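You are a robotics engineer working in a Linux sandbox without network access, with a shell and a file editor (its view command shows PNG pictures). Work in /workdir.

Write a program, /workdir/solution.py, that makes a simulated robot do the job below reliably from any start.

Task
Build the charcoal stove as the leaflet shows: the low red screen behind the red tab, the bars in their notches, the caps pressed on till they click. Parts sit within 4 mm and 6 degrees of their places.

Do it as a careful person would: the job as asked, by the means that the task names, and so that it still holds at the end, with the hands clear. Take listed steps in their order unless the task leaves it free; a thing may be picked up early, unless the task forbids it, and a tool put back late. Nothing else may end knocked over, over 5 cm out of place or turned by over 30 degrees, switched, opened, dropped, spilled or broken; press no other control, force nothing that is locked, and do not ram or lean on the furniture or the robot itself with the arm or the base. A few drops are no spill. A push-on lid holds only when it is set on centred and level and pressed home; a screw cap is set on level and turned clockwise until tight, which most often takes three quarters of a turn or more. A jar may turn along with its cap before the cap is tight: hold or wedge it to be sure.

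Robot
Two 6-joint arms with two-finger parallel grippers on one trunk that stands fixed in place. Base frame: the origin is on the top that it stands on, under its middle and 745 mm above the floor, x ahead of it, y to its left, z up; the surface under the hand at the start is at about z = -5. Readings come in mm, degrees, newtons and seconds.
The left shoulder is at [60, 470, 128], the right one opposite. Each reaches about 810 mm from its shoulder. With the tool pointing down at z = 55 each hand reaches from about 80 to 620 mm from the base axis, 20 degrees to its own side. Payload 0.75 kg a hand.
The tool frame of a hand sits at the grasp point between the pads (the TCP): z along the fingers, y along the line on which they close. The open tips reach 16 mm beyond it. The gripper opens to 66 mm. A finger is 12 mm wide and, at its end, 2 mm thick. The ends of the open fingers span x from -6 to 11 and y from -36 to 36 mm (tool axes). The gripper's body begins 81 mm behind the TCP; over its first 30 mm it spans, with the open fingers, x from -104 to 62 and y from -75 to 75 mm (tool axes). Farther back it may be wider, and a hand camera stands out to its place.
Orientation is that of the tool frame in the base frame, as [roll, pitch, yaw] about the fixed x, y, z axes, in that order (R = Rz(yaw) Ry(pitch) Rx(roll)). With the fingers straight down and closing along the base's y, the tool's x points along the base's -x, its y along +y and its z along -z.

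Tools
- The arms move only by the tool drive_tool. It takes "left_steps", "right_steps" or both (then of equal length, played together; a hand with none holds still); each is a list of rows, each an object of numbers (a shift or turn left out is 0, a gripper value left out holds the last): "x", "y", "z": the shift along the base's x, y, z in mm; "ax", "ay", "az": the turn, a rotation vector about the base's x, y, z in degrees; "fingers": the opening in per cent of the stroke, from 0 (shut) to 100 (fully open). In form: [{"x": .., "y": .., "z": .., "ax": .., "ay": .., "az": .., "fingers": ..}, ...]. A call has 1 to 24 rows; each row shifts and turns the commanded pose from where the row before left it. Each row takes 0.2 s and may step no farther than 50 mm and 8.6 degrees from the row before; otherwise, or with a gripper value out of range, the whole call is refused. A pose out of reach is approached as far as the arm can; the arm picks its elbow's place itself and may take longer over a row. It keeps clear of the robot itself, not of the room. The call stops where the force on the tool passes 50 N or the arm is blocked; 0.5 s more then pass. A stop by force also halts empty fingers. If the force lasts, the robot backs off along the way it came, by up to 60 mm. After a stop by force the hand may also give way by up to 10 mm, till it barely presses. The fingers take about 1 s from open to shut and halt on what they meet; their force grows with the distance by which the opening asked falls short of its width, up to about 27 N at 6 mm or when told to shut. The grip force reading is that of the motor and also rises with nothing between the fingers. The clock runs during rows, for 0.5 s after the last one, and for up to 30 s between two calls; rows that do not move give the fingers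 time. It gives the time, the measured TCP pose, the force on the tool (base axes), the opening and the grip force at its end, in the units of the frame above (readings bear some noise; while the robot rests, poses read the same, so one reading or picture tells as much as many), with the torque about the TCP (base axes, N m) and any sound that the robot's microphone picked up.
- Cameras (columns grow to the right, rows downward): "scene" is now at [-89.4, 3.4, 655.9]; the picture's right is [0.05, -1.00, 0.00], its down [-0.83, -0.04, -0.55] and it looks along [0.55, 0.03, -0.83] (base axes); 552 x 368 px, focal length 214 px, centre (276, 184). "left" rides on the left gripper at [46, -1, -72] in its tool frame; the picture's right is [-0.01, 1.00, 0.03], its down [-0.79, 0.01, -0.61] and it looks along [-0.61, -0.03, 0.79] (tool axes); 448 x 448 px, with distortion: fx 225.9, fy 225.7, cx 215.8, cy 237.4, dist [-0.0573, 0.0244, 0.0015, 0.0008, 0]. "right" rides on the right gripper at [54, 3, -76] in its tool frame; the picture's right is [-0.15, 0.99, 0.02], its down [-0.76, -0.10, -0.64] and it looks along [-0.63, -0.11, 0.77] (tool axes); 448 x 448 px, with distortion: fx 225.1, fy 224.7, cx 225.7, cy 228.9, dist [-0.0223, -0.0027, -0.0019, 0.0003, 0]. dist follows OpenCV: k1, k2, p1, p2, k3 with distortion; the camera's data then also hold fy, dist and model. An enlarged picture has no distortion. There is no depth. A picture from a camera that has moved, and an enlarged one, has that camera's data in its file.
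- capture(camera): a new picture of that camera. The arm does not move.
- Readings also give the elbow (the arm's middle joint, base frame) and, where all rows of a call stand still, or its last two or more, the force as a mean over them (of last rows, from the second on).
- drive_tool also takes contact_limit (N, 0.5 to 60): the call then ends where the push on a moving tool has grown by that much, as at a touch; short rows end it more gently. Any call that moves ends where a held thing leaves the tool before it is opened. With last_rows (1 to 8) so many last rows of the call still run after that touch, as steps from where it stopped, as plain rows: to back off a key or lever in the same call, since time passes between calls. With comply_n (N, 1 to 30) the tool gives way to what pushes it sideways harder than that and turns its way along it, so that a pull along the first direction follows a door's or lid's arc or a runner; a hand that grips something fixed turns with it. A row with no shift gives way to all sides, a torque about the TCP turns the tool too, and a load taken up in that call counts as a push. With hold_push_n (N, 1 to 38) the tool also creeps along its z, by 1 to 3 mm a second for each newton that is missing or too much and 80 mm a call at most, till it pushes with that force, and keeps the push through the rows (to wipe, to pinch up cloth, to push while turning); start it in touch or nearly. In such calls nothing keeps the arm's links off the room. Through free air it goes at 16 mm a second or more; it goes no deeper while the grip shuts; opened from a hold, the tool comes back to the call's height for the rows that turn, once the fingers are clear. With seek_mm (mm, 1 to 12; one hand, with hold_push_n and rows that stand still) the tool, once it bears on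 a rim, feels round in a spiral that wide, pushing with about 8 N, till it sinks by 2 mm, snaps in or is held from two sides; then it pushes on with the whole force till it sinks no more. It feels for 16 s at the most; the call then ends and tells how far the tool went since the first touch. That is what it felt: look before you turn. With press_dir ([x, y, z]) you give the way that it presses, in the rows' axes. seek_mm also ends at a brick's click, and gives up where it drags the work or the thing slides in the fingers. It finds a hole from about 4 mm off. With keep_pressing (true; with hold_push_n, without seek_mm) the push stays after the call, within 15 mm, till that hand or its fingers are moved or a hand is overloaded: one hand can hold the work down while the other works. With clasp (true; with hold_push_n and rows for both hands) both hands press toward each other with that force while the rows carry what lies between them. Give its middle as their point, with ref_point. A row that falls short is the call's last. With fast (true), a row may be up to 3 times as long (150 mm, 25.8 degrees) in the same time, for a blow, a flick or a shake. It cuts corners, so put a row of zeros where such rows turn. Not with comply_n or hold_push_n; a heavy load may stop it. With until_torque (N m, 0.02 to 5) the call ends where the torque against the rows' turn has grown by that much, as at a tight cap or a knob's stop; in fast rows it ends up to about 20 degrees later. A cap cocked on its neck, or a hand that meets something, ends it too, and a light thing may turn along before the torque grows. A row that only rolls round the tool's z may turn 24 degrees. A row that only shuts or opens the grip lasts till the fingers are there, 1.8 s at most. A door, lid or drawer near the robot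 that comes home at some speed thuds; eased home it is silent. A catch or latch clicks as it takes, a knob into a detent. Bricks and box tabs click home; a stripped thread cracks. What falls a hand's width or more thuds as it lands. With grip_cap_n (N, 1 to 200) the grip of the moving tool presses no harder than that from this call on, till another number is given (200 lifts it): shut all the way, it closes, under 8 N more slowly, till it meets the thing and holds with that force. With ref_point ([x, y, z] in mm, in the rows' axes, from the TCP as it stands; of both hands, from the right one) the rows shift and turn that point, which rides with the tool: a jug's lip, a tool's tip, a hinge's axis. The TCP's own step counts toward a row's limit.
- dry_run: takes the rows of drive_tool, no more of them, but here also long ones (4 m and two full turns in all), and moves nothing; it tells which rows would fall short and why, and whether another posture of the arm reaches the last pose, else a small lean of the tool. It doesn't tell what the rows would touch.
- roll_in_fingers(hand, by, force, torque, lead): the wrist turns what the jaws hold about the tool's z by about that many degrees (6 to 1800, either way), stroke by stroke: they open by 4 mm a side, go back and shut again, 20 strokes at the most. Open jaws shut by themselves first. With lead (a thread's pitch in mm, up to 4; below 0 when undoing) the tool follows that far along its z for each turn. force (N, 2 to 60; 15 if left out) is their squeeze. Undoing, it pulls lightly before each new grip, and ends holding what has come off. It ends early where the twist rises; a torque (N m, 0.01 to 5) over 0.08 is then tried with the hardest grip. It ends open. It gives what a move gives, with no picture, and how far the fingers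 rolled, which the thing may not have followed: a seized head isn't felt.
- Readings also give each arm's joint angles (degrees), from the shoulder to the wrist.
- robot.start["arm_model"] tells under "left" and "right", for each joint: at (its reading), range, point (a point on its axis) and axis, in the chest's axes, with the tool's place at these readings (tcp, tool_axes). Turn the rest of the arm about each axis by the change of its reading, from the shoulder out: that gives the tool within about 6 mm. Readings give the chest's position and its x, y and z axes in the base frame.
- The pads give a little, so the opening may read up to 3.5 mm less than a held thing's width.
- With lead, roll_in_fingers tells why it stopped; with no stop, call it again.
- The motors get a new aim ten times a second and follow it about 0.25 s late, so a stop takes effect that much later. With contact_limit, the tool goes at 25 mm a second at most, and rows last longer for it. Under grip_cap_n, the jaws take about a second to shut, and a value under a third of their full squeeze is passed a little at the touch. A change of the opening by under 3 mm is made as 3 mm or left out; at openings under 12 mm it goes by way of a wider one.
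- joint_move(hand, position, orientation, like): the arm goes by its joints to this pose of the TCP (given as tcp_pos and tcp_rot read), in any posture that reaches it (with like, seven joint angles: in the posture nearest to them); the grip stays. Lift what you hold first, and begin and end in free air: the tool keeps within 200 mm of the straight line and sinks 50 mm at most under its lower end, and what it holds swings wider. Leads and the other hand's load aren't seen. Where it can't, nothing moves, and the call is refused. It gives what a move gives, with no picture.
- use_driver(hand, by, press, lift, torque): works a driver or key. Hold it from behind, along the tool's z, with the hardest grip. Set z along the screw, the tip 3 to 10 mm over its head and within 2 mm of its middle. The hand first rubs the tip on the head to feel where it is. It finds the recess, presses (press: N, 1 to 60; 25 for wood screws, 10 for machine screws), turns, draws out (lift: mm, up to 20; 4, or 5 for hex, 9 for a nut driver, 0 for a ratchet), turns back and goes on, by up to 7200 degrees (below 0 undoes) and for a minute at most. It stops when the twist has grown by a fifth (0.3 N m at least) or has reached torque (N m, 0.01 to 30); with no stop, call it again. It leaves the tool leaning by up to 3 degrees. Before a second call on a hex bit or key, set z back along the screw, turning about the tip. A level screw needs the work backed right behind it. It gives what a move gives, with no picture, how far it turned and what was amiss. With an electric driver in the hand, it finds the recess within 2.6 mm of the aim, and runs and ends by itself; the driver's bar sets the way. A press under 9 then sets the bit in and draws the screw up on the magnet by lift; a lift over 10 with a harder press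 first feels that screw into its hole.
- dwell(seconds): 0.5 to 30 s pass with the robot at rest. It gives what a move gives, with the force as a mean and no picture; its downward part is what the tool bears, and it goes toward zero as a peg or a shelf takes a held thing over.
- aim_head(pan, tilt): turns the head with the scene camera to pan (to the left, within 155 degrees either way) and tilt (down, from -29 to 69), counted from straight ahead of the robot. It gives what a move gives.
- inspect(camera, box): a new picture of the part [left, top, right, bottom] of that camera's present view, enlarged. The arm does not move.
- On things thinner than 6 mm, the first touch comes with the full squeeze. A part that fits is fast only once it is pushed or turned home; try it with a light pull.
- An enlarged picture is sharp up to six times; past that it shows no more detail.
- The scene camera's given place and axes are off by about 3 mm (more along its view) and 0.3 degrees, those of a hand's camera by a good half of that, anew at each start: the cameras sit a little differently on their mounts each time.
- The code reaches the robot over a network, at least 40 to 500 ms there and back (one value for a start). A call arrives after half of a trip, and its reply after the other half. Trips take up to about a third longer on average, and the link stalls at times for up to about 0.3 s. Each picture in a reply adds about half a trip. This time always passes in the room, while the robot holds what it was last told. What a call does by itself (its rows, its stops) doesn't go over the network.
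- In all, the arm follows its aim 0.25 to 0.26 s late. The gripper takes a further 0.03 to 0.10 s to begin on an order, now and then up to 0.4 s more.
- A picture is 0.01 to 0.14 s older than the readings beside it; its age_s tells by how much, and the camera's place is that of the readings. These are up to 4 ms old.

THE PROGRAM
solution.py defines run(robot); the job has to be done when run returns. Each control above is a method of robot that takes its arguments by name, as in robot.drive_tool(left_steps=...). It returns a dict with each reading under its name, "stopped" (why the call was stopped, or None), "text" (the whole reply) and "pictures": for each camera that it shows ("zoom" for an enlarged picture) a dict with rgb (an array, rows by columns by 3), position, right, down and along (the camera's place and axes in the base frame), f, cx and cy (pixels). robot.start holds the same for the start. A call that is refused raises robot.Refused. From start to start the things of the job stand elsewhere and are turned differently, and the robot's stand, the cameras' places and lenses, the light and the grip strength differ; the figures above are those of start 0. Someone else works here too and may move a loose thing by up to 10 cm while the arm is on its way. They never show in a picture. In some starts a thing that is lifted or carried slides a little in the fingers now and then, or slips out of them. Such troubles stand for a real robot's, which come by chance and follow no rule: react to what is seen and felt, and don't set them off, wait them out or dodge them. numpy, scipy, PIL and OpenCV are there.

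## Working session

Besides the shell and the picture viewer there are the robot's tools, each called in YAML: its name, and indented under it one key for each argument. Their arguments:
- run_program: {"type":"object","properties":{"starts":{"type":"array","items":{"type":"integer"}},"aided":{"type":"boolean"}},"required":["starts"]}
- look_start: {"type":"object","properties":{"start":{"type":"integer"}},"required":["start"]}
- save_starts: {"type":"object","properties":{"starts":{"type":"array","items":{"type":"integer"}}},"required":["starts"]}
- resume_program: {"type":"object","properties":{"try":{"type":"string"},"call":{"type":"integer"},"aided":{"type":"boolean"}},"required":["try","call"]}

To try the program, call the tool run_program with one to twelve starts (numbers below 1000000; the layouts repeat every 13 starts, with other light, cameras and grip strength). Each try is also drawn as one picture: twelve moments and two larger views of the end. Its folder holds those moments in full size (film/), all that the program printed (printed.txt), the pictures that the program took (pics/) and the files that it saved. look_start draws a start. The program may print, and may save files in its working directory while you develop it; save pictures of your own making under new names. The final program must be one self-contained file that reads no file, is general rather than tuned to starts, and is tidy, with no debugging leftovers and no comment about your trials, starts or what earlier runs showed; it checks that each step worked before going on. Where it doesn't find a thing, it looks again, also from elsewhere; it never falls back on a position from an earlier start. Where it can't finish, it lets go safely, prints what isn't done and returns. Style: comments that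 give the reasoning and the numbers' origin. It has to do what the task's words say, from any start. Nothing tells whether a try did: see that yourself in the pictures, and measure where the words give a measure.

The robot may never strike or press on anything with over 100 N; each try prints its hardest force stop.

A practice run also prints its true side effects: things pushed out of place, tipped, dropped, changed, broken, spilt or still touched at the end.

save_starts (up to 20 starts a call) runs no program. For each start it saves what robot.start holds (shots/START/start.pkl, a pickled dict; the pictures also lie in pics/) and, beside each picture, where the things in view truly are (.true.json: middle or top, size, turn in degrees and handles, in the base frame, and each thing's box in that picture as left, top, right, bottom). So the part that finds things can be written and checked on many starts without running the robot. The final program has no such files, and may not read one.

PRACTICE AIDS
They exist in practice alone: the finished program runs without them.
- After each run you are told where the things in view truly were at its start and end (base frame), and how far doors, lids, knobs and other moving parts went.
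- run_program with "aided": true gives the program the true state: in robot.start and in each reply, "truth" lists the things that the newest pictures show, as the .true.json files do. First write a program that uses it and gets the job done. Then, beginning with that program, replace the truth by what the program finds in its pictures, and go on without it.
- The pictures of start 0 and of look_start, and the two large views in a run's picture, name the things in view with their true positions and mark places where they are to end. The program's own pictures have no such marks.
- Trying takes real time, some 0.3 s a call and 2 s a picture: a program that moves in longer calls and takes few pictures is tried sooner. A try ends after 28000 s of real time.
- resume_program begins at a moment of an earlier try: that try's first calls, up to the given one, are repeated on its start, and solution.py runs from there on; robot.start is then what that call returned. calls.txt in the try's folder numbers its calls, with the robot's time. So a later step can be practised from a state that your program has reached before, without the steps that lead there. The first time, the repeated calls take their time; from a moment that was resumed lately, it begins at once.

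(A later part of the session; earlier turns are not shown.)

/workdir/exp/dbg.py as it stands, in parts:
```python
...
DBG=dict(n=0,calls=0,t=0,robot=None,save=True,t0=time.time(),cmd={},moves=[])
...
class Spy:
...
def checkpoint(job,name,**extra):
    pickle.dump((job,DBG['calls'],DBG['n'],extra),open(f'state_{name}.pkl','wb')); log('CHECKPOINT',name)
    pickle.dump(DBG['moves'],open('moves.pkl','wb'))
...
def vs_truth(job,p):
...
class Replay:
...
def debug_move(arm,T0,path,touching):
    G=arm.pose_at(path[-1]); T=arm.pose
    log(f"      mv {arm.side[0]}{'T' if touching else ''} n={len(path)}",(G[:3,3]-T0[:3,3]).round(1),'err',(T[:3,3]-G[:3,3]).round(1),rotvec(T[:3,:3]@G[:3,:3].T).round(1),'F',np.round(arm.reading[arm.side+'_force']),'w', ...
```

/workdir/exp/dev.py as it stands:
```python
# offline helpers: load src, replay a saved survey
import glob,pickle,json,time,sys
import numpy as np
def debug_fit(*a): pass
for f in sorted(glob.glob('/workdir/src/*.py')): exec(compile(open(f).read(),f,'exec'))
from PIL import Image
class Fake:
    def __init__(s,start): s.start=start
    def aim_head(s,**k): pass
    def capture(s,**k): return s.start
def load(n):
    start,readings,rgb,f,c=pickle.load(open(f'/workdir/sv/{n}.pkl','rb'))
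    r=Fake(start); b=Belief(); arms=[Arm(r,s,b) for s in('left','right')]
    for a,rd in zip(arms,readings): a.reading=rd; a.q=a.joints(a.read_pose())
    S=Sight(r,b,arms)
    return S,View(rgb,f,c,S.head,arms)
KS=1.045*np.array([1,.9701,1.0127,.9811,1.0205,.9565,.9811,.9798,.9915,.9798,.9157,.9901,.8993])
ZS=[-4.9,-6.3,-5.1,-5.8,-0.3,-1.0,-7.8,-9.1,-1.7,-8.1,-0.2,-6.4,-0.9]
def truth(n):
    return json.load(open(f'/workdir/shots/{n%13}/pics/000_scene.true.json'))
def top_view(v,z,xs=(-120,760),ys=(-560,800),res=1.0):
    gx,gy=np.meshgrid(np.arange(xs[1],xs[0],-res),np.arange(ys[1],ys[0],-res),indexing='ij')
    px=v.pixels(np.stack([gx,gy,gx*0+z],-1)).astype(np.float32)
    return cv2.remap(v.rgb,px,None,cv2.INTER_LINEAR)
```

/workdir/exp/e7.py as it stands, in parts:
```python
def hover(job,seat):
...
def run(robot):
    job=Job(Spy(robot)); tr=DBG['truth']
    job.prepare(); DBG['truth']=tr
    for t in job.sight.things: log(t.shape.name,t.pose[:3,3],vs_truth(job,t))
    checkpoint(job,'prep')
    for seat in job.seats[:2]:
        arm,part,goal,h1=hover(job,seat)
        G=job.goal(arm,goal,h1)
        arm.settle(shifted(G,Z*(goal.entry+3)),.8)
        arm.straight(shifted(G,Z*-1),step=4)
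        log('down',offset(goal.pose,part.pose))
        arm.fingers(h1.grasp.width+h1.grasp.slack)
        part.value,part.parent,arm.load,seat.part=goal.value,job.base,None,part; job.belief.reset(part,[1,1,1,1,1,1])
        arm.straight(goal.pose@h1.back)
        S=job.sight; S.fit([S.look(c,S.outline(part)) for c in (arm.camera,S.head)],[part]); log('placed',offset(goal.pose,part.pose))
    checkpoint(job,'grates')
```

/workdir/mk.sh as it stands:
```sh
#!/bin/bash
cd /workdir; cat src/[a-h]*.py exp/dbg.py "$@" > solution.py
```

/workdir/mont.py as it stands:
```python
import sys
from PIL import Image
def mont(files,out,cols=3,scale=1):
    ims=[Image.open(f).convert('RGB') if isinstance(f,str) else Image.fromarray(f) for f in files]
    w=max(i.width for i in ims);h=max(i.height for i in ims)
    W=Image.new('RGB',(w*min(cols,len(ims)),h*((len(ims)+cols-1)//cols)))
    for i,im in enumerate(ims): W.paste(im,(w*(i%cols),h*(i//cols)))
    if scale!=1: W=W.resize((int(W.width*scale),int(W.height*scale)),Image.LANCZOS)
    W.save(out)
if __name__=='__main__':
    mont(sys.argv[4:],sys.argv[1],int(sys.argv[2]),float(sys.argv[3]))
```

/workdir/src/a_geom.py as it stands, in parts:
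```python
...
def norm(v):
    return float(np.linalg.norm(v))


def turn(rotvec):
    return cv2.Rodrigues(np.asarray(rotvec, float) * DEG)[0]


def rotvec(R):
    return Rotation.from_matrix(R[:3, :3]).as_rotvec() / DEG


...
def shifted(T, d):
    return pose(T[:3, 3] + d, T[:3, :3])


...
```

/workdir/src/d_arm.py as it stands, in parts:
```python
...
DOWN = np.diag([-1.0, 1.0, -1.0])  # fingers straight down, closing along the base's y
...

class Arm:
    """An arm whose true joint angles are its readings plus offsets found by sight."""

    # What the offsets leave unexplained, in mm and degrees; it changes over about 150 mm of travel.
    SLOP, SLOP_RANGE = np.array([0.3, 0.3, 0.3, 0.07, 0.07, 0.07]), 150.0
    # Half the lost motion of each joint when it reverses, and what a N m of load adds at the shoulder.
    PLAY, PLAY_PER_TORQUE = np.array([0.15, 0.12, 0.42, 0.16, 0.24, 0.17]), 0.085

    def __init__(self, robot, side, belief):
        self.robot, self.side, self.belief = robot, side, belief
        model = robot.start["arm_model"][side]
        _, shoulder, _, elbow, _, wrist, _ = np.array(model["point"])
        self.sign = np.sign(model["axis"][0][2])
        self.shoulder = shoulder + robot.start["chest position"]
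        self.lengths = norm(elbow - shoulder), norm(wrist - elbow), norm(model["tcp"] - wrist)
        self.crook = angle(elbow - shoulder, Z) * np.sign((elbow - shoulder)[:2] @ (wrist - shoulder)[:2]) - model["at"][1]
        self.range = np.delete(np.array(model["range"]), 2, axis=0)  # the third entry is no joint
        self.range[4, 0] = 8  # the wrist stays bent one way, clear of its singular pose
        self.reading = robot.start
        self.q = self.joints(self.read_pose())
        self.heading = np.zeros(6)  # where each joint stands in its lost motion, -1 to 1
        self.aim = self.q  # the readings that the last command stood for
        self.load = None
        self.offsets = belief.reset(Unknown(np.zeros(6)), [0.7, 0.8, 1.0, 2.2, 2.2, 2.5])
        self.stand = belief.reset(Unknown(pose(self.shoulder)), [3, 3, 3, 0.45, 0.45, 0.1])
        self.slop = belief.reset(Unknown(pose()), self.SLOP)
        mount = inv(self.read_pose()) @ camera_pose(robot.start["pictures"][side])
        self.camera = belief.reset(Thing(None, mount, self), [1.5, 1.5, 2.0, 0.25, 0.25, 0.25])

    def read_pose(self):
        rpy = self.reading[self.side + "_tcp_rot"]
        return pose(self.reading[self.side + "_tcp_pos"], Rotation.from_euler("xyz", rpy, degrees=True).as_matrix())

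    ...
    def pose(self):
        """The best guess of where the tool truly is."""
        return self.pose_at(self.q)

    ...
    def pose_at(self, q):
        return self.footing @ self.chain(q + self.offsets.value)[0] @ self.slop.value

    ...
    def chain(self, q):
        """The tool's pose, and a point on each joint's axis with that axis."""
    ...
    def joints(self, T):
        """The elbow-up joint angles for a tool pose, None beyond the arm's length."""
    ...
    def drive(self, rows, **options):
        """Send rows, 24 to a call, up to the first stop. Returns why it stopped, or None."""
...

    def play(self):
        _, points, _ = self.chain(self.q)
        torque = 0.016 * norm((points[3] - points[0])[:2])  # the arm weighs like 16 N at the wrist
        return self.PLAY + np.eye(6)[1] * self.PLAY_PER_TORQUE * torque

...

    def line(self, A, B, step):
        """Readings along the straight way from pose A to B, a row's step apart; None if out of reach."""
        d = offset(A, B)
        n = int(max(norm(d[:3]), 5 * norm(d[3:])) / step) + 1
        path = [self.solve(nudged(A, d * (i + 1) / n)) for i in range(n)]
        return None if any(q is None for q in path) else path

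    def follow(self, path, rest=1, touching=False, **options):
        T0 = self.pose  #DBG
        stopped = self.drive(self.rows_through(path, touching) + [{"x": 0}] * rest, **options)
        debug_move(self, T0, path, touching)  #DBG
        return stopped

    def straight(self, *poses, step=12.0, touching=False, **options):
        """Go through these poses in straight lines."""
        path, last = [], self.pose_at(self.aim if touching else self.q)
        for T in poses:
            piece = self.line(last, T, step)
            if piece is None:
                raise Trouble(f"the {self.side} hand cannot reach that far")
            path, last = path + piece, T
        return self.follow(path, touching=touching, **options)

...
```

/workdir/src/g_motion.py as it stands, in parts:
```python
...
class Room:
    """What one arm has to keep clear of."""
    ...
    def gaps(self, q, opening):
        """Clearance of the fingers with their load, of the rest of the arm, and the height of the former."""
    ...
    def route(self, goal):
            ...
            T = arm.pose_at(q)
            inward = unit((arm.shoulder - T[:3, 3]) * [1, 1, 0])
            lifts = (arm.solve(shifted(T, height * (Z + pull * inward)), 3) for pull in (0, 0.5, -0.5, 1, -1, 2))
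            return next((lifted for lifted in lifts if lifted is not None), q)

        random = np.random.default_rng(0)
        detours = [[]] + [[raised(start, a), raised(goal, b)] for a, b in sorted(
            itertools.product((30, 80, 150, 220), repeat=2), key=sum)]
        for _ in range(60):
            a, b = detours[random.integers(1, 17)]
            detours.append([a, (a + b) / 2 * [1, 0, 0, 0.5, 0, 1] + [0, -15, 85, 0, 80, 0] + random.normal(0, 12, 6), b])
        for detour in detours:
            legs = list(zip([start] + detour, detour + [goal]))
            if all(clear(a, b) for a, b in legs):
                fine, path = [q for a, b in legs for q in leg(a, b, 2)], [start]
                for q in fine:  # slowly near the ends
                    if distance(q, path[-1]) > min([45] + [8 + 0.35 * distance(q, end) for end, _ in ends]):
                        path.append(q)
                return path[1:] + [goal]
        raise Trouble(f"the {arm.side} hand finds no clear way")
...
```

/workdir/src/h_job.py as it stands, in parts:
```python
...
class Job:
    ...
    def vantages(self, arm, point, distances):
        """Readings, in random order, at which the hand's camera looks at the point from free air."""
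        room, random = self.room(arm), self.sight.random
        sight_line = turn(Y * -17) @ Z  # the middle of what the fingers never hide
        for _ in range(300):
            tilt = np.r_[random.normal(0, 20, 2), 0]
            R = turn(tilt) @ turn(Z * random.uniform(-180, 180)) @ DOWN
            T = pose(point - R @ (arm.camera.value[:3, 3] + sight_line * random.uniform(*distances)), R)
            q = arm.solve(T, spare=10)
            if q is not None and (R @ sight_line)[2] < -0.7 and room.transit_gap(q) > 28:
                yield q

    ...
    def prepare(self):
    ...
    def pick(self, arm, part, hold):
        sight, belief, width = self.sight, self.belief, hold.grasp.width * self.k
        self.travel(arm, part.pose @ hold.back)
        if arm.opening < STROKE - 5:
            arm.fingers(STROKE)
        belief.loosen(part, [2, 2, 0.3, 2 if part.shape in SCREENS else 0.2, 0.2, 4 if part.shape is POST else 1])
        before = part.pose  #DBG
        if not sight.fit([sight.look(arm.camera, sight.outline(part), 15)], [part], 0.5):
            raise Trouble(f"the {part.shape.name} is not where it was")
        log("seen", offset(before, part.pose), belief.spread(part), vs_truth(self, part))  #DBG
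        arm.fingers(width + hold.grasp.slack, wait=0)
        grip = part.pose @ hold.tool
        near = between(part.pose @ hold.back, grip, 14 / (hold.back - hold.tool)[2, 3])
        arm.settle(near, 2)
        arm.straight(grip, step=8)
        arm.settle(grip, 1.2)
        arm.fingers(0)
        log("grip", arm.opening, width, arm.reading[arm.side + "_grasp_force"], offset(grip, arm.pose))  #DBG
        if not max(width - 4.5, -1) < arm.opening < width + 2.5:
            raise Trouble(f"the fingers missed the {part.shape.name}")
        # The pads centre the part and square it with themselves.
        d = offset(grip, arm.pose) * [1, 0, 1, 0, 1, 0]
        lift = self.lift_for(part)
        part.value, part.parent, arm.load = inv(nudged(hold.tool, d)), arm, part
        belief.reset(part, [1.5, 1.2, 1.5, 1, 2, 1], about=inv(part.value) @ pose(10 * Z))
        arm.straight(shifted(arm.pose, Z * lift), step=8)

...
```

```bash
cd /workdir && tail -7 runs/013_start0/log.txt; cat > /tmp/b.py <<'EOF'
exec(open('/workdir/exp/dev.py').read()); exec(open('/workdir/exp/dbg.py').read()); os.chdir('/tmp/rp'); DBG['save']=False
def log(*a): pass
job=Job(Spy(Replay('/workdir/runs/013_start0/record.pkl')))
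o=Room.route
def route(s,g):
    try: return o(s,g)
    except Trouble:
        print(s.arm.q,g,s.gaps(s.arm.q,66),s.gaps(g,66),s.arm.pose[:3,3],s.arm.pose_at(g)[:3,3])
        for q in np.linspace(s.arm.q,g,12): print(np.array(s.gaps(q,66)),s.arm.pose_at(q)[:3,3])
        raise SystemExit
Room.route=route
job.prepare()
EOF
python3 /tmp/b.py
```

```text
[18] calib right [ 70.  34.  55. -10.  75. 112.] [ 0.42 -0.38  0.42  0.77  0.92 -3.8 ] 1.024 3.079 [336.31  81.5   21.53]
[19]       mv r n=16 [ 109.9 -114.8   44.8] err [-1.5 -1.8  3.8] [-1.5  2.4  0.4] F [-1.  0. -1.] w 66.1
[20]    fit#3 base+bar+bar+bar+grate+grate right q=0.87 zz=7.9 
[20] calib right [ 39.  33.  54.  34.  91. -26.] [ 0.2  -0.63  0.98  1.19  0.92 -4.14] 1.033 1.468 [338.27  81.79  19.83]
[23]       mv r n=34 [-361.8 -232.9   -3.8] err [0.1 0.8 5.5] [-2.7 -1.6  0. ] F [-1. -0.  3.] w 66.1
[24]    fit#4 base+bar+bar+bar+grate+grate right q=0.98 zz=9.6 
[24] calib right [ 140.  -41.  135.  -35.   86. -148.] [ 0.03  0.15 -0.07  1.13  0.9  -4.43] 1.04 -3.172 [340.53  83.44  15.15]
[ 138.26  -39.25  132.95  -34.09   87.91 -150.91] [ 84.77  40.6   57.73 -44.73  77.61 -80.12] (40.0, 40.0, np.float64(183.44255392199997)) (40.0, 40.0, np.float64(113.34955987484804)) [  16.7  -292.53  212.73] [240.78  68.74 128.27]
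[ 40.    40.   183.44] [  16.7  -292.53  212.73]
[ 40.    40.   199.25] [   8.55 -260.88  228.27]
[ 40.    40.   210.83] [   4.51 -225.43  239.26]
[ 40.    40.   218.02] [   5.6  -187.06  245.52]
[ 40.    40.   220.68] [  12.64 -146.89  246.94]
[ 40.    34.08 218.77] [  26.21 -106.23  243.48]
[ -7.   -15.18 212.32] [ 46.61 -66.47 235.2 ]
[-24.39 -24.6  201.43] [ 73.85 -29.09 222.21]
[  1.72 -25.   186.28] [107.63   4.45 204.72]
[ 40.   -24.94 167.1 ] [147.34  32.75 182.99]
[ 40.    -0.69 144.22] [192.1   54.54 157.37]
[ 40.    40.   113.35] [240.78  68.74 128.27]
```

```bash
cd /workdir && python3 - <<'EOF'
p='src/g_motion.py'; s=open(p).read()
s=s.replace("""        for _ in range(60):
            a, b = detours[random.integers(1, 17)]
            detours.append([a, (a + b) / 2 * [1, 0, 0, 0.5, 0, 1] + [0, -15, 85, 0, 80, 0] + random.normal(0, 12, 6), b])
""","""        for _ in range(100):  # by way of a posture with the hand high and near its own shoulder
            a, b = detours[random.integers(1, 17)]
            drawn_in = random.uniform([20, -40, 75, 0, 75, 0], [80, -10, 105, 0, 105, 0])
            detours.append([a, np.r_[drawn_in[:5], (a[5] + b[5]) / 2], b])
""")
open(p,'w').write(s)
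p='src/h_job.py'; s=open(p).read()
s=s.replace("if q is not None and (R @ sight_line)[2] < -0.7 and","if q is not None and q[0] < 85 and (R @ sight_line)[2] < -0.7 and")
open(p,'w').write(s)
EOF
./mk.sh exp/e7.py
```

```text
(no output)
```

run_program:
  starts: [0]
  aided: true

```text
start 0: the program ran to its end; ended at 224 s after 104 calls; force stops 0; side effects: none; picture: runs/014_start0/film.png
truly, at the start (base frame, mm): coal grate middle [310.0, 311.0, 15.0], turned 82.0 degrees; coal grate middle [321.0, 451.0, 15.0], turned 56.0 degrees; low screen middle [478.0, 376.0, 34.0], turned 86.0 degrees; notched screen middle [516.0, 374.0, 57.0], turned -94.0 degrees; notched screen middle [600.0, 367.0, 57.0], turned -94.0 degrees; tall screen middle [558.0, 370.0, 57.0], turned -94.0 degrees; grooved post middle [388.0, -165.0, 72.0], turned 81.0 degrees; grooved post middle [377.0, -229.0, 72.0], turned 81.0 degrees; grooved post middle [367.0, -293.0, 72.0], turned 81.0 degrees; grooved post middle [357.0, -357.0, 72.0], turned -6.0 degrees; pot bar middle [127.0, -221.0, 20.0], turned 81.0 degrees; pot bar middle [170.0, -224.0, 20.0], turned 76.0 degrees; pot bar middle [225.0, -231.0, 20.0], turned 80.0 degrees; post cap middle [313.0, -172.0, 14.0], turned -133.0 degrees; post cap middle [295.0, -235.0, 14.0], turned -114.0 degrees; post cap middle [297.0, -282.0, 14.0], turned 138.0 degrees
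truly, at the end (base frame, mm): coal grate middle [353.0, 127.0, 34.0], turned 88.0 degrees; coal grate middle [349.0, 41.0, 34.0], turned 88.0 degrees; low screen middle [478.0, 376.0, 34.0], turned 86.0 degrees; notched screen middle [516.0, 374.0, 57.0], turned -94.0 degrees; notched screen middle [600.0, 367.0, 57.0], turned -94.0 degrees; tall screen middle [558.0, 370.0, 57.0], turned -94.0 degrees; grooved post middle [388.0, -165.0, 72.0], turned 81.0 degrees; grooved post middle [377.0, -229.0, 72.0], turned 81.0 degrees; grooved post middle [367.0, -293.0, 72.0], turned 81.0 degrees; grooved post middle [357.0, -357.0, 72.0], turned -6.0 degrees; pot bar middle [127.0, -221.0, 20.0], turned 81.0 degrees; pot bar middle [170.0, -224.0, 20.0], turned 76.0 degrees; pot bar middle [225.0, -231.0, 20.0], turned 80.0 degrees; post cap middle [313.0, -172.0, 14.0], turned -133.0 degrees; post cap middle [295.0, -235.0, 14.0], turned -114.0 degrees; post cap middle [297.0, -282.0, 14.0], turned 138.0 degrees
```

```bash
cd /workdir && sed -n '/\] base \[/,$p' runs/014_start0/log.txt | cut -c1-190; python3 mont.py /tmp/m1.png 5 0.8 $(ls runs/014_start0/dbg/*.jpg | sed -n '18,23p')
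```

```text
[64] base [347.73  86.03  13.31] 
[64] leaflet [488.05 -19.52  -3.67] 
[64] board [ 367.5  -257.78   -3.83] 
[64] post [ 383.79 -162.69    6.21] est-true [-4.61  2.31  0.92] yaw -2.7 tilt 0.3/0
[64] post [ 373.77 -227.32    5.99] est-true [-3.57  1.8   0.71] yaw -6.7 tilt 0.3/0
[64] post [ 364.15 -290.1     5.79] est-true [-3.17  2.96  0.5 ] yaw -0.7 tilt 0.3/0
[64] post [ 354.12 -353.98    5.61] est-true [-3.16  3.11  0.33] yaw -0.7 tilt 0.3/0
[64] cap [ 294.32 -279.72    5.13] est-true [-2.68  2.28 -1.05] yaw 42.0 tilt 0.0/0
[64] cap [ 309.82 -170.17    5.13] est-true [-3.18  1.83 -1.05] yaw 43.0 tilt 0.0/0
[64] cap [ 292.47 -232.56    5.14] est-true [-2.53  2.44 -1.05] yaw 24.0 tilt 0.0/0
[64] cap [ 254.92 -287.48    5.14] est-true [-42.08  -5.48  -1.05] yaw 42.0 tilt 0.0/0
[64] bar [ 222.29 -229.79   13.25] est-true [-2.71  1.2  -0.49] yaw 0.2 tilt 0.0/0
[64] bar [ 168.03 -222.44   13.47] est-true [-1.97  1.56 -0.28] yaw 0.6 tilt 0.0/0
[64] bar [ 124.45 -220.24   13.56] est-true [-2.55  0.76 -0.19] yaw 0.0 tilt 0.0/0
[64] low screen [473.03 378.35   7.19] est-true [-4.84  2.34 -0.75] yaw 0.2 tilt 0.3/0
[64] notched screen [514.18 375.44   7.25] est-true [-4.42  1.65 -0.3 ] yaw 0.1 tilt 3.0/3
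[64] notched screen [596.33 369.26   7.23] est-true [-6.01  2.43 -0.31] yaw -0.2 tilt 2.7/3
[64] tall screen [555.63 372.42   7.28] est-true [-4.83  2.57 -0.26] yaw -0.0 tilt 2.8/3
[64] grate [305.23 312.2   -5.52] est-true [-4.75  1.2  -0.71] yaw 0.0 tilt 0.0/0
[64] grate [316.38 452.72  -5.52] est-true [-4.62  1.73 -0.71] yaw 0.7 tilt 0.0/0
[64] CHECKPOINT prep
[64] plan right grate -> right grate left [316. 453.  -6.] {'width': 12, 'slack': 20, 'tilt': 0, 'cost': 0.0, 'tips': array([ 0.,  0., 22.])} 0.001
[66]       mv l n=22 [ -21.5  275.6 -111.3] err [-1.3  1.3  4.4] [ 0.5  2.1 -0.6] F [ 1. -1.  5.] w 66.1
[67]    fit#18 grate left q=0.89 zz=0.9 
[67] seen [ 0.21 -0.03 -0.24  0.02 -0.01 -0.05] [2.1  1.59 0.32 0.13 0.11 0.19] est-true [-4.78  1.87 -0.95] yaw 0.6 tilt 0.1/0
[69]       mv l n=4 [  1.5  -1.2 -18.2] err [0.2 0.  0.7] [0.1 0.2 0.4] F [2. 0. 5.] w 32.9
[70]       mv l n=4 [ -0.2  -0.  -25.3] err [ 0.4 -0.2  0.1] [-0.2 -0.2  0.1] F [ 1. -1.  5.] w 32.9
[71] grip 12.2 12.51 27.2 [-0.02 -0.08  0.27  0.15 -0.21 -0.07]
[72]       mv l n=3 [ 0. -0. 20.] err [-2.7  0.1 -3.8] [ 0.1  0.7 -0.3] F [  1.  -1. -14.] w 12.2
[74]       mv l n=25 [  33.  -410.4   29.3] err [ 1.7  0.2 -5.2] [ 2.2 -0.  -0.3] F [ 0. -1.  0.] w 12.2
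[75]    fit#19 base left q=0.87 zz=0.9 
[75]    fit#20 grate left q=0.92 zz=0.1 
[75] inhand [ 0.02  0.05  0.05 -0.16  0.11 -0.09] [0.16 0.15 0.36 0.2  0.12 0.25] est-true [-3.91  2.09 -0.48] yaw -0.1 tilt 2.3/2
[76]    fit#21 base scene q=0.93 zz=0.5 
[76]    fit#22 grate scene q=0.93 zz=0.3 
[76] inhand [ 0.03 -0.    0.01  0.02 -0.02  0.01] [0.14 0.14 0.36 0.17 0.11 0.25] est-true [-4.    2.12 -0.4 ] yaw -0.1 tilt 2.2/2
[77]       mv l n=2 [-1.4  0.2 -5.9] err [ 2.3  2.4 -4.2] [ 0.6 -0.2  0.2] F [ 11. -18.  -5.] w 12.2
[78]       mv l n=1 [-2.3 -2.4  4.2] err [-0.6  0.7 -2. ] [0.2 0.2 0.1] F [  2.  -2. -11.] w 12.2
[79]       mv l n=1 [ 0.6 -0.7  2. ] err [ 0.2 -0.2  0.1] [-0.   0.  -0.3] F [  2.  -2. -11.] w 12.2
[80]       mv l n=5 [ -0.2   0.2 -16.6] err [-1.3  0.9  2.1] [-0.4 -0.4  0.3] F [-7.  8. -4.] w 12.2
[80] down [  -1.1     0.6     1.09    0.59   -0.54 -179.67]
[82]       mv l n=4 [ 1.2 -1.  37.9] err [ 3.3 -2.3  5.6] [-0.6 -0.4 -0.1] F [-0. -2. -6.] w 32.2
[84]    fit#23 grate left+scene q=0.96 zz=4.7 
[84] placed [-1.58  0.82 -0.04 -0.02  0.14  0.19]
[84] plan left grate -> left grate left [305. 312.  -5.] {'width': 12, 'slack': 20, 'tilt': 0, 'cost': 0.0, 'tips': array([ 0.,  0., 22.])} 0.001
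[85]       mv l n=16 [-44.  271.7 -24.2] err [-0.8 -0.7 11.4] [-0.9 -0.2  0.4] F [ 8. -5.  0.] w 32.2
[87]    fit#24 grate left q=0.91 zz=1.3 
[87] seen [ 0.28  0.16 -0.1   0.08 -0.17  0.03] [1.83 1.62 0.29 0.12 0.11 0.19] est-true [-4.87  1.19 -0.79] yaw 0.1 tilt 0.2/0
[89]       mv l n=5 [  0.5   0.7 -25.8] err [-0.4 -0.9  0.7] [-0.2  0.1  0.4] F [ 2. -0.  4.] w 32.9
[90]       mv l n=4 [  0.4   0.9 -25.4] err [-0.1 -0.8 -0.3] [ 0.1 -0.2 -0.2] F [ 3. -1.  4.] w 32.9
[91] grip 12.2 12.516 27.1 [ 0.17 -0.39  1.   -0.21 -0.06  0.58]
[92]       mv l n=3 [ 0. -0. 20.] err [-1.8  1.1 -3.1] [0.3 0.5 0.2] F [  1.  -0. -12.] w 12.2
[93]       mv l n=15 [  45.9 -183.4   28.5] err [ 2.1  0.2 -3.2] [ 0.5 -0.4  0.2] F [ 0. -2. -0.] w 12.2
[94]    fit#25 base left q=0.95 zz=0.4 
[94]    fit#26 grate left q=0.90 zz=0.2 
[94] inhand [-0.06  0.11 -0.22  0.09  0.14  0.38] [0.14 0.14 0.34 0.2  0.11 0.24] est-true [-3.47  1.73 -0.7 ] yaw -0.1 tilt 0.6/1
[95]    fit#27 base scene q=0.95 zz=0.4 
[95]    fit#28 grate scene q=0.85 zz=3.0 
[95] inhand [ 0.03  0.05  0.07 -0.    0.03 -0.01] [0.13 0.14 0.34 0.17 0.1  0.24] est-true [-3.65  1.42 -0.51] yaw -0.1 tilt 0.6/1
[96]       mv l n=2 [-1.9  0.2 -7.9] err [ 0.3  1.2 -1.7] [-0.  -0.   0.1] F [ 2. -2. -0.] w 12.2
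[97]       mv l n=1 [-0.3 -1.2  1.7] err [-0.4 -0.7  0.9] [ 0.2  0.2 -0.1] F [-7.  8. -4.] w 12.2
[98]       mv l n=1 [ 0.4  0.7 -0.9] err [ 0.3 -0.7 -1.1] [-0.  -0.  -0.1] F [ 8. -9. -6.] w 12.2
[99]       mv l n=1 [-0.3  0.7  1.1] err [-0.6  2.3 -2. ] [0.4 0.  0.3] F [ 10. -12.  -7.] w 12.2
[100]       mv l n=4 [  0.6  -2.2 -14.5] err [ 0.1 -0.5  4.3] [-0.5 -0.3 -0.2] F [ 1. -2.  0.] w 12.2
[100] down [  0.31  -0.81   3.31  -0.48   0.72 179.77]
[102]       mv l n=4 [ 0.9  1.1 36.4] err [ 3.1 -1.1  3.1] [-0.4 -0.7  0.3] F [ 0. -0. -6.] w 32.2
[104]    fit#29 grate left+scene q=0.96 zz=3.5 
[104] placed [-0.25 -0.7   0.12 -0.01  0.13 -0.53]
[104] CHECKPOINT grates
```

View /tmp/m1.png

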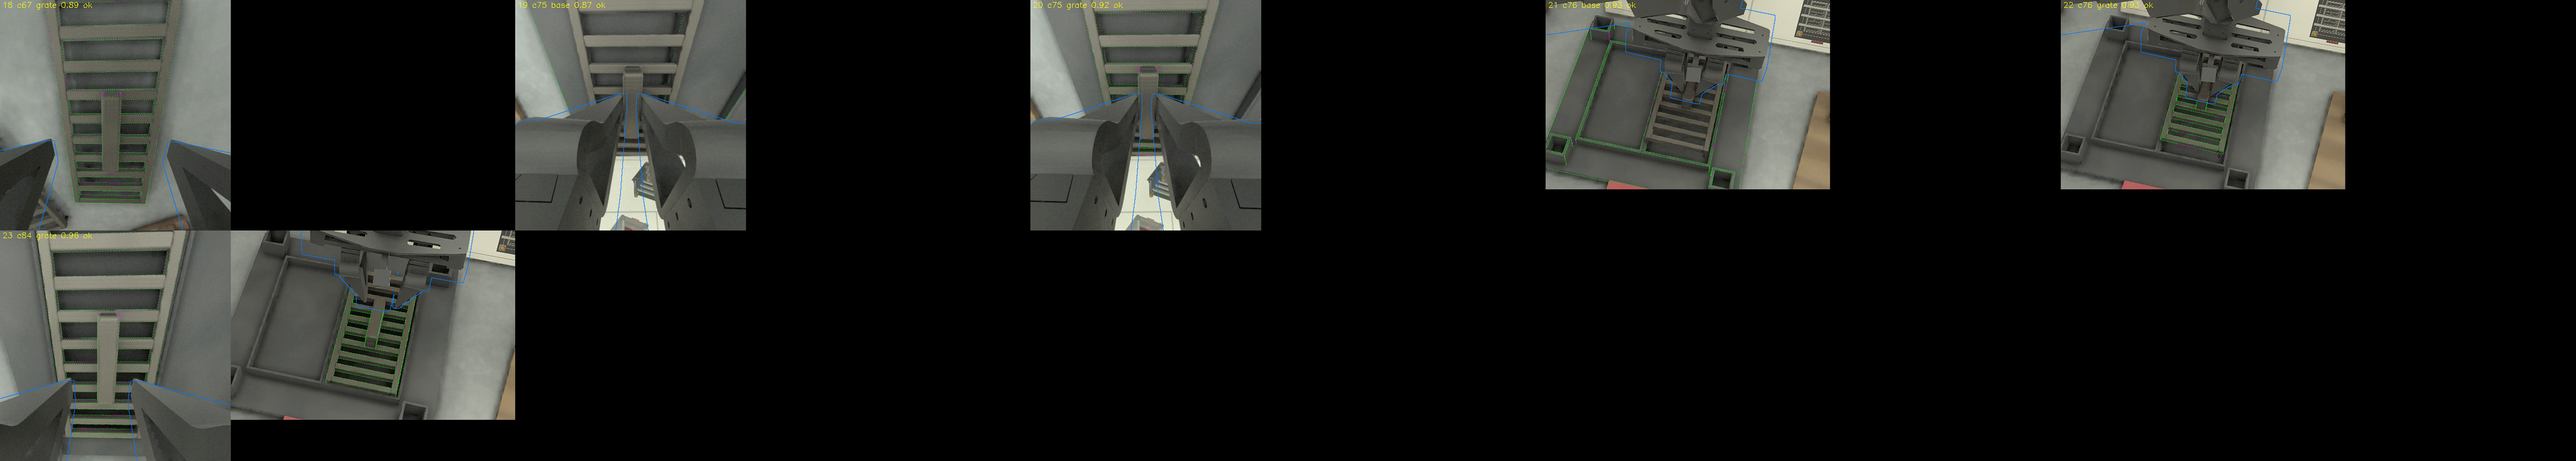

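```bash
cd /workdir && cat > exp/t12.py <<'EOF'
exec(open('/workdir/exp/dev.py').read())
np.set_printoptions(precision=2,suppress=True,linewidth=200)
from scipy.optimize import least_squares
S,_=load(0); M=pickle.load(open('/workdir/runs/010_start0/moves.pkl','rb'))+pickle.load(open('/workdir/runs/012_start0/moves.pkl','rb'))
def track(a,M,d0):
    a.reading=S.robot.start; C=pose(a.read_pose()[:3,3]+d0[:3],turn(d0[3:])@DOWN); out=[]
    hd=np.zeros(6); qc=a.joints(C)
    for n,k,r in M:
        rows=k.get(a.side+'_steps')
        if not rows: continue
        for w in rows:
            C=pose(C[:3,3]+[w.get(c,0) for c in 'xyz'],turn([w.get(c,0) for c in('ax','ay','az')])@C[:3,:3])
            q2=a.joints(C)
            if q2 is not None: hd=np.clip(hd+(q2-qc)/.4,-1,1); qc=q2
        a.reading=r
        if rows[-1]=={'x':0}:
            T=a.read_pose(); q=a.joints(T); _,p,ax=a.chain(q); F=np.array(r[a.side+'_force']); Mo=np.array(r[a.side+'_moment'])
            tau=((np.cross((T[:3,3]-p)/1000,F)+Mo)*ax).sum(1)
            out.append((n,qc-q,q,hd,tau))
    return out
def regress(a,o,show=False):
    R=[]
    for j in range(6):
        A=[]
        for n,e,q,h,tau in o:
            T,p,ax=a.chain(q); m=lambda c:np.cross(c,Z)@ax[j]/1000
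            A.append([h[j],m(p[2]-p[1])*(j==1),m(p[3]-p[2])*(j in(1,2)),m(T[:3,3]-p[3]),m(T[:3,0]*100)*(j>2),h[j]*m(p[3]-p[1])*(j==1)])
        A=np.array(A); y=np.array([x[1][j] for x in o]); x=np.linalg.lstsq(A,y,rcond=1e-4)[0]; R.append(A@x-y)
        t=np.array([x[4][j] for x in o])
        if show: print(j,x,y.std().round(2),R[-1].std().round(2),'tau',t.mean().round(2),t.std().round(2),'corr h',np.corrcoef(t,A[:,0])[0,1].round(2),'corr res',np.corrcoef(t,R[-1])[0,1].round(2))
    return np.concatenate(R)
if __name__=='__main__':
  for a in S.arms:
    s=least_squares(lambda d:regress(a,track(a,M,d)),np.zeros(6),max_nfev=4); print(a.side,s.x); regress(a,track(a,M,s.x),True)
    if a.side=='left':
        for n,e,q,h,tau in track(a,pickle.load(open('/workdir/runs/014_start0/moves.pkl','rb')),s.x):
            if n>64: print(n,e,h.round(1),tau)
EOF
python3 exp/t12.py
```

```text
left [ 0.89 -0.15  6.81 -0.22 -0.27 -0.28]
0 [0.15 0.   0.   0.   0.   0.  ] 0.21 0.15 tau 0.12 0.73 corr h -0.27 corr res 0.01
1 [ 0.01  2.08  2.23 -0.34  0.   -1.66] 0.59 0.23 tau 0.4 0.67 corr h 0.19 corr res -0.1
2 [ 0.49 -0.    0.86  1.34  0.    0.  ] 0.55 0.27 tau 0.28 2.74 corr h -0.95 corr res 0.01
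3 [ 0.06 -0.    0.    3.21 -0.02  0.  ] 0.26 0.12 tau 0.01 0.25 corr h -0.18 corr res -0.28
4 [ 0.18  0.    0.    1.55 -1.12  0.  ] 0.3 0.18 tau 0.06 1.76 corr h 0.28 corr res -0.09
5 [ 0.23  0.    0.   -0.    0.28  0.  ] 0.34 0.26 tau 0.0 0.03 corr h -0.38 corr res 0.15
66 [ 0.36  0.03  0.17 -0.2  -0.64  0.51] [-1.   1.   1.  -1.  -1.  -0.9] [ 0.19 -0.93 -1.12  0.3   0.18  0.08]
69 [ 0.27 -0.01  0.22  0.28 -0.69  0.34] [-1.   1.   1.   0.8 -1.   0.5] [ 0.06 -1.09 -1.5  -0.11 -0.05 -0.09]
70 [ 0.39  0.03  0.2   0.04 -0.45  0.2 ] [-1.  1.  1.  1. -1. -1.] [ 0.22 -0.97 -1.11  0.    0.12 -0.05]
71 [ 0.43 -0.04  0.18 -0.01 -0.5   0.28] [-1.  1.  1.  1. -1. -1.] [ 0.23 -0.68 -0.51  0.08  0.07 -0.01]
72 [ 0.35 -1.36 -1.15  0.11  0.16  0.45] [-1.  -1.  -1.   0.9  1.  -0.9] [ 0.14  3.1   2.41 -0.01 -0.55 -0.02]
74 [ 0.08 -0.58 -0.21 -0.3  -0.52  0.59] [ 1.  1.  1. -1. -1.  1.] [ 0.17 -0.06 -0.25  0.16 -0.02  0.02]
77 [-0.05 -2.52 -0.49  0.21 -0.29  0.19] [-0.7 -1.   1.   1.  -1.  -0.5] [ 0.63  1.63 -4.    0.15 -3.96 -0.07]
78 [ 0.26 -2.53 -1.67  0.13  0.26  0.16] [ 0.4 -1.  -1.   1.   0.8 -0.8] [-0.03  5.33  2.28 -0.15 -0.77 -0.02]
79 [ 0.28 -2.56 -1.59 -0.23  0.21  0.47] [ 0.4 -1.  -1.   0.   1.  -1. ] [-0.33  5.41  2.24 -0.06 -0.85  0.02]
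80 [ 0.19 -0.5  -1.17 -0.16  0.23  0.36] [ 0.6  1.   1.  -0.2 -1.   0.7] [ 0.71  2.52  3.95  0.22  1.9  -0.07]
81 [ 0.19 -0.5  -1.17 -0.16  0.23  0.36] [ 0.6  1.   1.  -0.2 -1.   0.7] [0.51 0.05 0.34 0.13 0.42 0.  ]
82 [ 0.05 -1.61 -1.73 -0.13  0.59  0.24] [-0.6 -1.  -1.   0.2  1.  -1. ] [ 0.52  2.85  1.21  0.17 -0.54  0.03]
85 [ 0.22 -0.99  0.03  0.06 -0.55 -0.1 ] [-1. -1.  1.  1. -1. -1.] [-0.11 -0.24 -3.05 -0.06 -1.55 -0.03]
86 [ 0.22 -0.95  0.    0.05 -0.58  0.31] [-1. -1.  1.  1. -1. -1.] [ 0.08  0.06 -2.95  0.05 -1.61 -0.01]
89 [ 0.56  0.05  0.15 -0.37 -0.67  0.61] [ 0.5  1.   1.  -0.8 -1.   1. ] [-0.26 -1.07 -1.33 -0.03  0.01  0.04]
90 [ 0.29 -0.04  0.18 -0.15 -0.49  0.06] [ 0.6  1.   1.  -1.  -1.  -0.6] [-0.23 -1.31 -1.87  0.03 -0.29  0.04]
91 [ 0.32 -0.16  0.17 -0.09 -0.5   0.44] [ 0.6  1.   1.  -1.  -1.  -0.6] [ 0.13 -0.77 -0.47  0.11  0.02  0.03]
92 [ 0.31 -1.51 -1.01 -0.11 -0.    0.29] [ 0.5 -1.  -1.  -1.   1.  -0.5] [-0.12  3.14  2.1  -0.08 -0.58  0.  ]
93 [ 0.32 -0.54 -0.13 -0.29 -0.46  0.49] [ 1.  1.  1. -1. -1.  1.] [ 0.35  0.29 -0.16  0.1  -0.04 -0.03]
96 [ 0.13 -0.56 -0.47  0.08 -0.06  0.17] [-0.1  1.   1.   1.  -1.  -1. ] [-0.08  0.36 -0.37 -0.11 -0.22 -0.01]
97 [ 0.36 -0.67 -0.91  0.01 -0.17  0.19] [ 1.  1. -1.  1.  1. -1.] [ 0.11  2.16  4.16 -0.01  1.87  0.02]
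98 [ 0.04 -2.27 -0.05 -0.3  -0.47  0.24] [ 0.1 -1.   1.   0.  -1.  -0.9] [-0.04  2.3  -1.9   0.11 -2.29  0.06]
99 [ 0.08 -2.24 -0.54 -0.08  0.18  0.22] [ 0.  -1.   1.  -0.   0.7  0.1] [-0.18  2.44 -2.87  0.08 -3.08  0.03]
100 [ 0.07 -0.36 -0.35  0.18 -0.38  0.14] [ 0.1  1.   1.   1.  -1.  -1. ] [ 0.21  0.07 -0.33  0.03 -0.06 -0.01]
101 [ 0.09 -0.41 -0.32 -0.22 -0.44  0.41] [ 0.1  1.   1.   1.  -1.  -1. ] [ 0.25 -0.53  0.35  0.03  0.57 -0.03]
102 [ 0.2  -1.44 -1.14 -0.3   0.32  0.42] [ 0.1 -1.  -1.  -1.   1.   1. ] [ 0.05  2.32  1.27  0.03 -0.35 -0.01]
right [-1.32 -0.33  4.55  0.14 -0.23  0.23]
0 [0.13 0.   0.   0.   0.   0.  ] 0.18 0.13 tau 0.11 0.51 corr h -0.01 corr res -0.01
1 [-0.11  2.1   2.    1.52  0.   -1.89] 0.62 0.17 tau 0.04 0.82 corr h -0.13 corr res -0.4
2 [ 0.47 -0.    1.82 -0.4   0.    0.  ] 0.52 0.22 tau -0.4 2.32 corr h -0.92 corr res 0.03
3 [ 0.14  0.    0.    2.34 -1.39  0.  ] 0.32 0.18 tau 0.01 0.16 corr h 0.26 corr res -0.19
4 [ 0.26  0.    0.    0.49 -2.03  0.  ] 0.34 0.2 tau -0.22 1.6 corr h 0.11 corr res -0.41
5 [ 0.2   0.    0.   -0.   -0.22  0.  ] 0.31 0.23 tau 0.01 0.03 corr h -0.19 corr res -0.26
```

```bash
cd /workdir && python3 - <<'EOF'
p='src/d_arm.py'; s=open(p).read()
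a=s.index('    # Half the lost motion'); b=s.index('    def __init__(self, robot, side')
s=s[:a]+'\n'+s[b:]
s=s.replace('''class Arm:''','''class Lag:
    """How far each joint rests short of its command, learnt as the arm moves.

    It is the sum of a sag under weight, a constant, and friction against the
    way the joint last moved, of which a part grows with the weight.
    """

    SCATTER = np.array([0.09, 0.13, 0.2, 0.14, 0.18, 0.16])  # degrees, from call to call

    def __init__(self):
        # Per joint: sag per metre of lever, constant, friction per metre, plain friction; measured, in degrees.
        self.terms = np.array([[0, 0, 0, 0.14], [2.1, 0, 1.3, 0.1], [1.4, 0, 0.3, 0.38],
                               [2.8, 0, 0, 0.14], [1.2, 0, 0, 0.22], [0, 0, 0, 0.2]])
        self.cov = np.zeros((6, 4, 4))
        self.loosen([0.5, 0.15, 0.4, 0.07])

    def loosen(self, sd):
        self.cov = self.cov + np.diag(np.square(sd))

    @staticmethod
    def factors(levers, heading):
        return np.c_[levers, np.ones(6), heading * abs(levers), heading * np.ones(6)]

    def expect(self, levers, heading):
        return (self.factors(levers, heading) * self.terms).sum(1)

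    def learn(self, levers, heading, lag, which):
        f = self.factors(levers, heading)
        cf = np.einsum("jab,jb->ja", self.cov, f)
        gain = cf * (which / ((f * cf).sum(1) + self.SCATTER ** 2))[:, None]
        self.terms = self.terms + gain * (lag - self.expect(levers, heading))[:, None]
        self.cov = self.cov - gain[:, :, None] * cf[:, None]


class Arm:''')
s=s.replace('''        self.heading = np.zeros(6)  # where each joint stands in its lost motion, -1 to 1
        self.aim = self.q  # the readings that the last command stood for
''','''        self.lag = Lag()
        self.aim, self.heading = self.q, np.zeros(6)  # the readings last aimed at, and from which side
        self.command = self.command_for(self.aim, self.heading)
''')
a=s.index('    def play(self)'); b=s.index('    def line(')
s=s[:a]+'''    def weight_levers(self, q):
        """The lever, in metres, with which a weight at the hand bears on each joint."""
        T, points, axes = self.chain(q)
        weight = np.array([(2 * points[3] + T[:3, 3]) / 3] * 3 + [T[:3, 3]] * 3)
        return (np.cross(weight - points, Z) * axes).sum(1) / 1000

    def command_for(self, q, heading):
        return self.chain(q + self.lag.expect(self.weight_levers(q), heading))[0]

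    def rows_to(self, T):
        d = np.r_[T[:3, 3] - self.command[:3, 3], rotvec(T[:3, :3] @ self.command[:3, :3].T)]
        n = int(max(norm(d[:3]) / 48, norm(d[3:]) / 8.4)) + 1  # a row's limits
        self.command = T
        return [dict(zip(("x", "y", "z", "ax", "ay", "az"), (d / n).tolist())) for _ in range(n)]

'''+s[b:]
a=s.index('    def follow('); b=s.index('    def straight(')
s=s[:a]+'''    def follow(self, path, rest=1, touching=False):
        """Go through these readings. Touching, the arm may stay behind them and presses instead."""
        T0 = self.pose  #DBG
        start, rows = self.q, []
        for goal in path:
            # A joint that need not move is commanded to the middle of its friction, where scatter does not stir it.
            moves = abs(goal - self.aim) > [0.02, 0.03, 0.05, 0.05, 0.05, 0.08]
            self.aim, self.heading = np.where(moves, goal, self.aim), np.where(moves, np.sign(goal - self.aim), self.heading)
            rows += self.rows_to(self.command_for(self.aim, self.heading))
        stopped = self.drive(rows + [{"x": 0}] * rest)
        levers, went = self.weight_levers(self.q), (self.q - start) * self.heading
        self.lag.loosen(np.array([0.1, 0.15, 0.05, 0.02]) * np.sqrt(min(1, 0.01 + norm(self.q - start) / 90)))
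        if stopped:  # the robot then holds the pose that it has
            self.command = self.read_pose()
            self.lag.loosen([0, 0.5, 0, 0])
        elif not touching:
            short = self.aim - self.q
            self.lag.learn(levers, self.heading, self.lag.expect(levers, self.heading) + short, self.heading != 0)
        debug_move(self, T0, path, touching)  #DBG
        if stopped or not touching:
            self.aim, self.heading = self.q, np.zeros(6)
        return stopped

'''+s[b:]
s=s.replace("self.pose_at(self.aim if touching else self.q)","self.pose_at(self.aim)")
s=s.replace("levers, went = self.weight_levers(self.q), (self.q - start) * self.heading","levers = self.weight_levers(self.q)")
open(p,'w').write(s)
p='src/h_job.py'; s=open(p).read()
s=s.replace("        arm.straight(shifted(arm.pose, Z * lift), step=8)","        arm.lag.loosen([0.3, 0, 0.2, 0])\n        arm.straight(shifted(arm.pose, Z * lift), step=8)")
open(p,'w').write(s)
p='exp/e7.py'; s=open(p).read()
s=s.replace("    for t in job.sight.things: log(t.shape.name,t.pose[:3,3],vs_truth(job,t))\n","").replace("        arm.straight(goal.pose@h1.back)","        arm.lag.loosen([.3,0,.2,0]); arm.straight(goal.pose@h1.back)").replace("arm.straight(shifted(G,Z*-1),step=4)","arm.straight(shifted(G,Z*-1),step=4,touching=True)")
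s+='''    arm,part,goal,h1=hover(job,job.seats[5])
    checkpoint(job,'hover',arm=arm,part=part,goal=goal,h1=h1)
    G=job.goal(arm,goal,h1); T=shifted(G,Z*(goal.entry+6))
    for i in range(16): arm.straight(T)
    for i in range(8):
        arm.straight(shifted(T,Z*8)); arm.straight(T,step=4)
    checkpoint(job,'end')
'''
open(p,'w').write(s)
EOF
./mk.sh exp/e7.py
```

```text
(no output)
```

run_program:
  starts: [0]
  aided: true

```text
start 0: the program crashed; ended at 179 s after 67 calls; force stops 0; side effects: none; picture: runs/015_start0/film.png
truly, at the start (base frame, mm): coal grate middle [310.0, 311.0, 15.0], turned 82.0 degrees; coal grate middle [321.0, 451.0, 15.0], turned 56.0 degrees; low screen middle [478.0, 376.0, 34.0], turned 86.0 degrees; notched screen middle [516.0, 374.0, 57.0], turned -94.0 degrees; notched screen middle [600.0, 367.0, 57.0], turned -94.0 degrees; tall screen middle [558.0, 370.0, 57.0], turned -94.0 degrees; grooved post middle [388.0, -165.0, 72.0], turned 81.0 degrees; grooved post middle [377.0, -229.0, 72.0], turned 81.0 degrees; grooved post middle [367.0, -293.0, 72.0], turned 81.0 degrees; grooved post middle [357.0, -357.0, 72.0], turned -6.0 degrees; pot bar middle [127.0, -221.0, 20.0], turned 81.0 degrees; pot bar middle [170.0, -224.0, 20.0], turned 76.0 degrees; pot bar middle [225.0, -231.0, 20.0], turned 80.0 degrees; post cap middle [313.0, -172.0, 14.0], turned -133.0 degrees; post cap middle [295.0, -235.0, 14.0], turned -114.0 degrees; post cap middle [297.0, -282.0, 14.0], turned 138.0 degrees
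truly, at the end (base frame, mm): coal grate middle [310.0, 311.0, 15.0], turned 82.0 degrees; coal grate middle [359.0, 482.0, 15.0], turned 56.0 degrees; low screen middle [478.0, 376.0, 34.0], turned 86.0 degrees; notched screen middle [516.0, 374.0, 57.0], turned -94.0 degrees; notched screen middle [600.0, 367.0, 57.0], turned -94.0 degrees; tall screen middle [558.0, 370.0, 57.0], turned -94.0 degrees; grooved post middle [388.0, -165.0, 72.0], turned 81.0 degrees; grooved post middle [377.0, -229.0, 72.0], turned 81.0 degrees; grooved post middle [367.0, -293.0, 72.0], turned 81.0 degrees; grooved post middle [357.0, -357.0, 72.0], turned -6.0 degrees; pot bar middle [127.0, -221.0, 20.0], turned 81.0 degrees; pot bar middle [170.0, -224.0, 20.0], turned 76.0 degrees; pot bar middle [225.0, -231.0, 20.0], turned 80.0 degrees; post cap middle [313.0, -172.0, 14.0], turned -133.0 degrees; post cap middle [295.0, -235.0, 14.0], turned -114.0 degrees; post cap middle [297.0, -282.0, 14.0], turned 138.0 degrees
Traceback (most recent call last):
  File "solution.py", line 1422, in run
    arm,part,goal,h1=hover(job,seat)
                     ~~~~~^^^^^^^^^^
  File "solution.py", line 1411, in hover
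    job.pick(arm,part,h0)
    ~~~~~~~~^^^^^^^^^^^^^
  File "solution.py", line 1304, in pick
    raise Trouble(f"the {part.shape.name} is not where it was")
<run_path>.Trouble: the grate is not where it was
```

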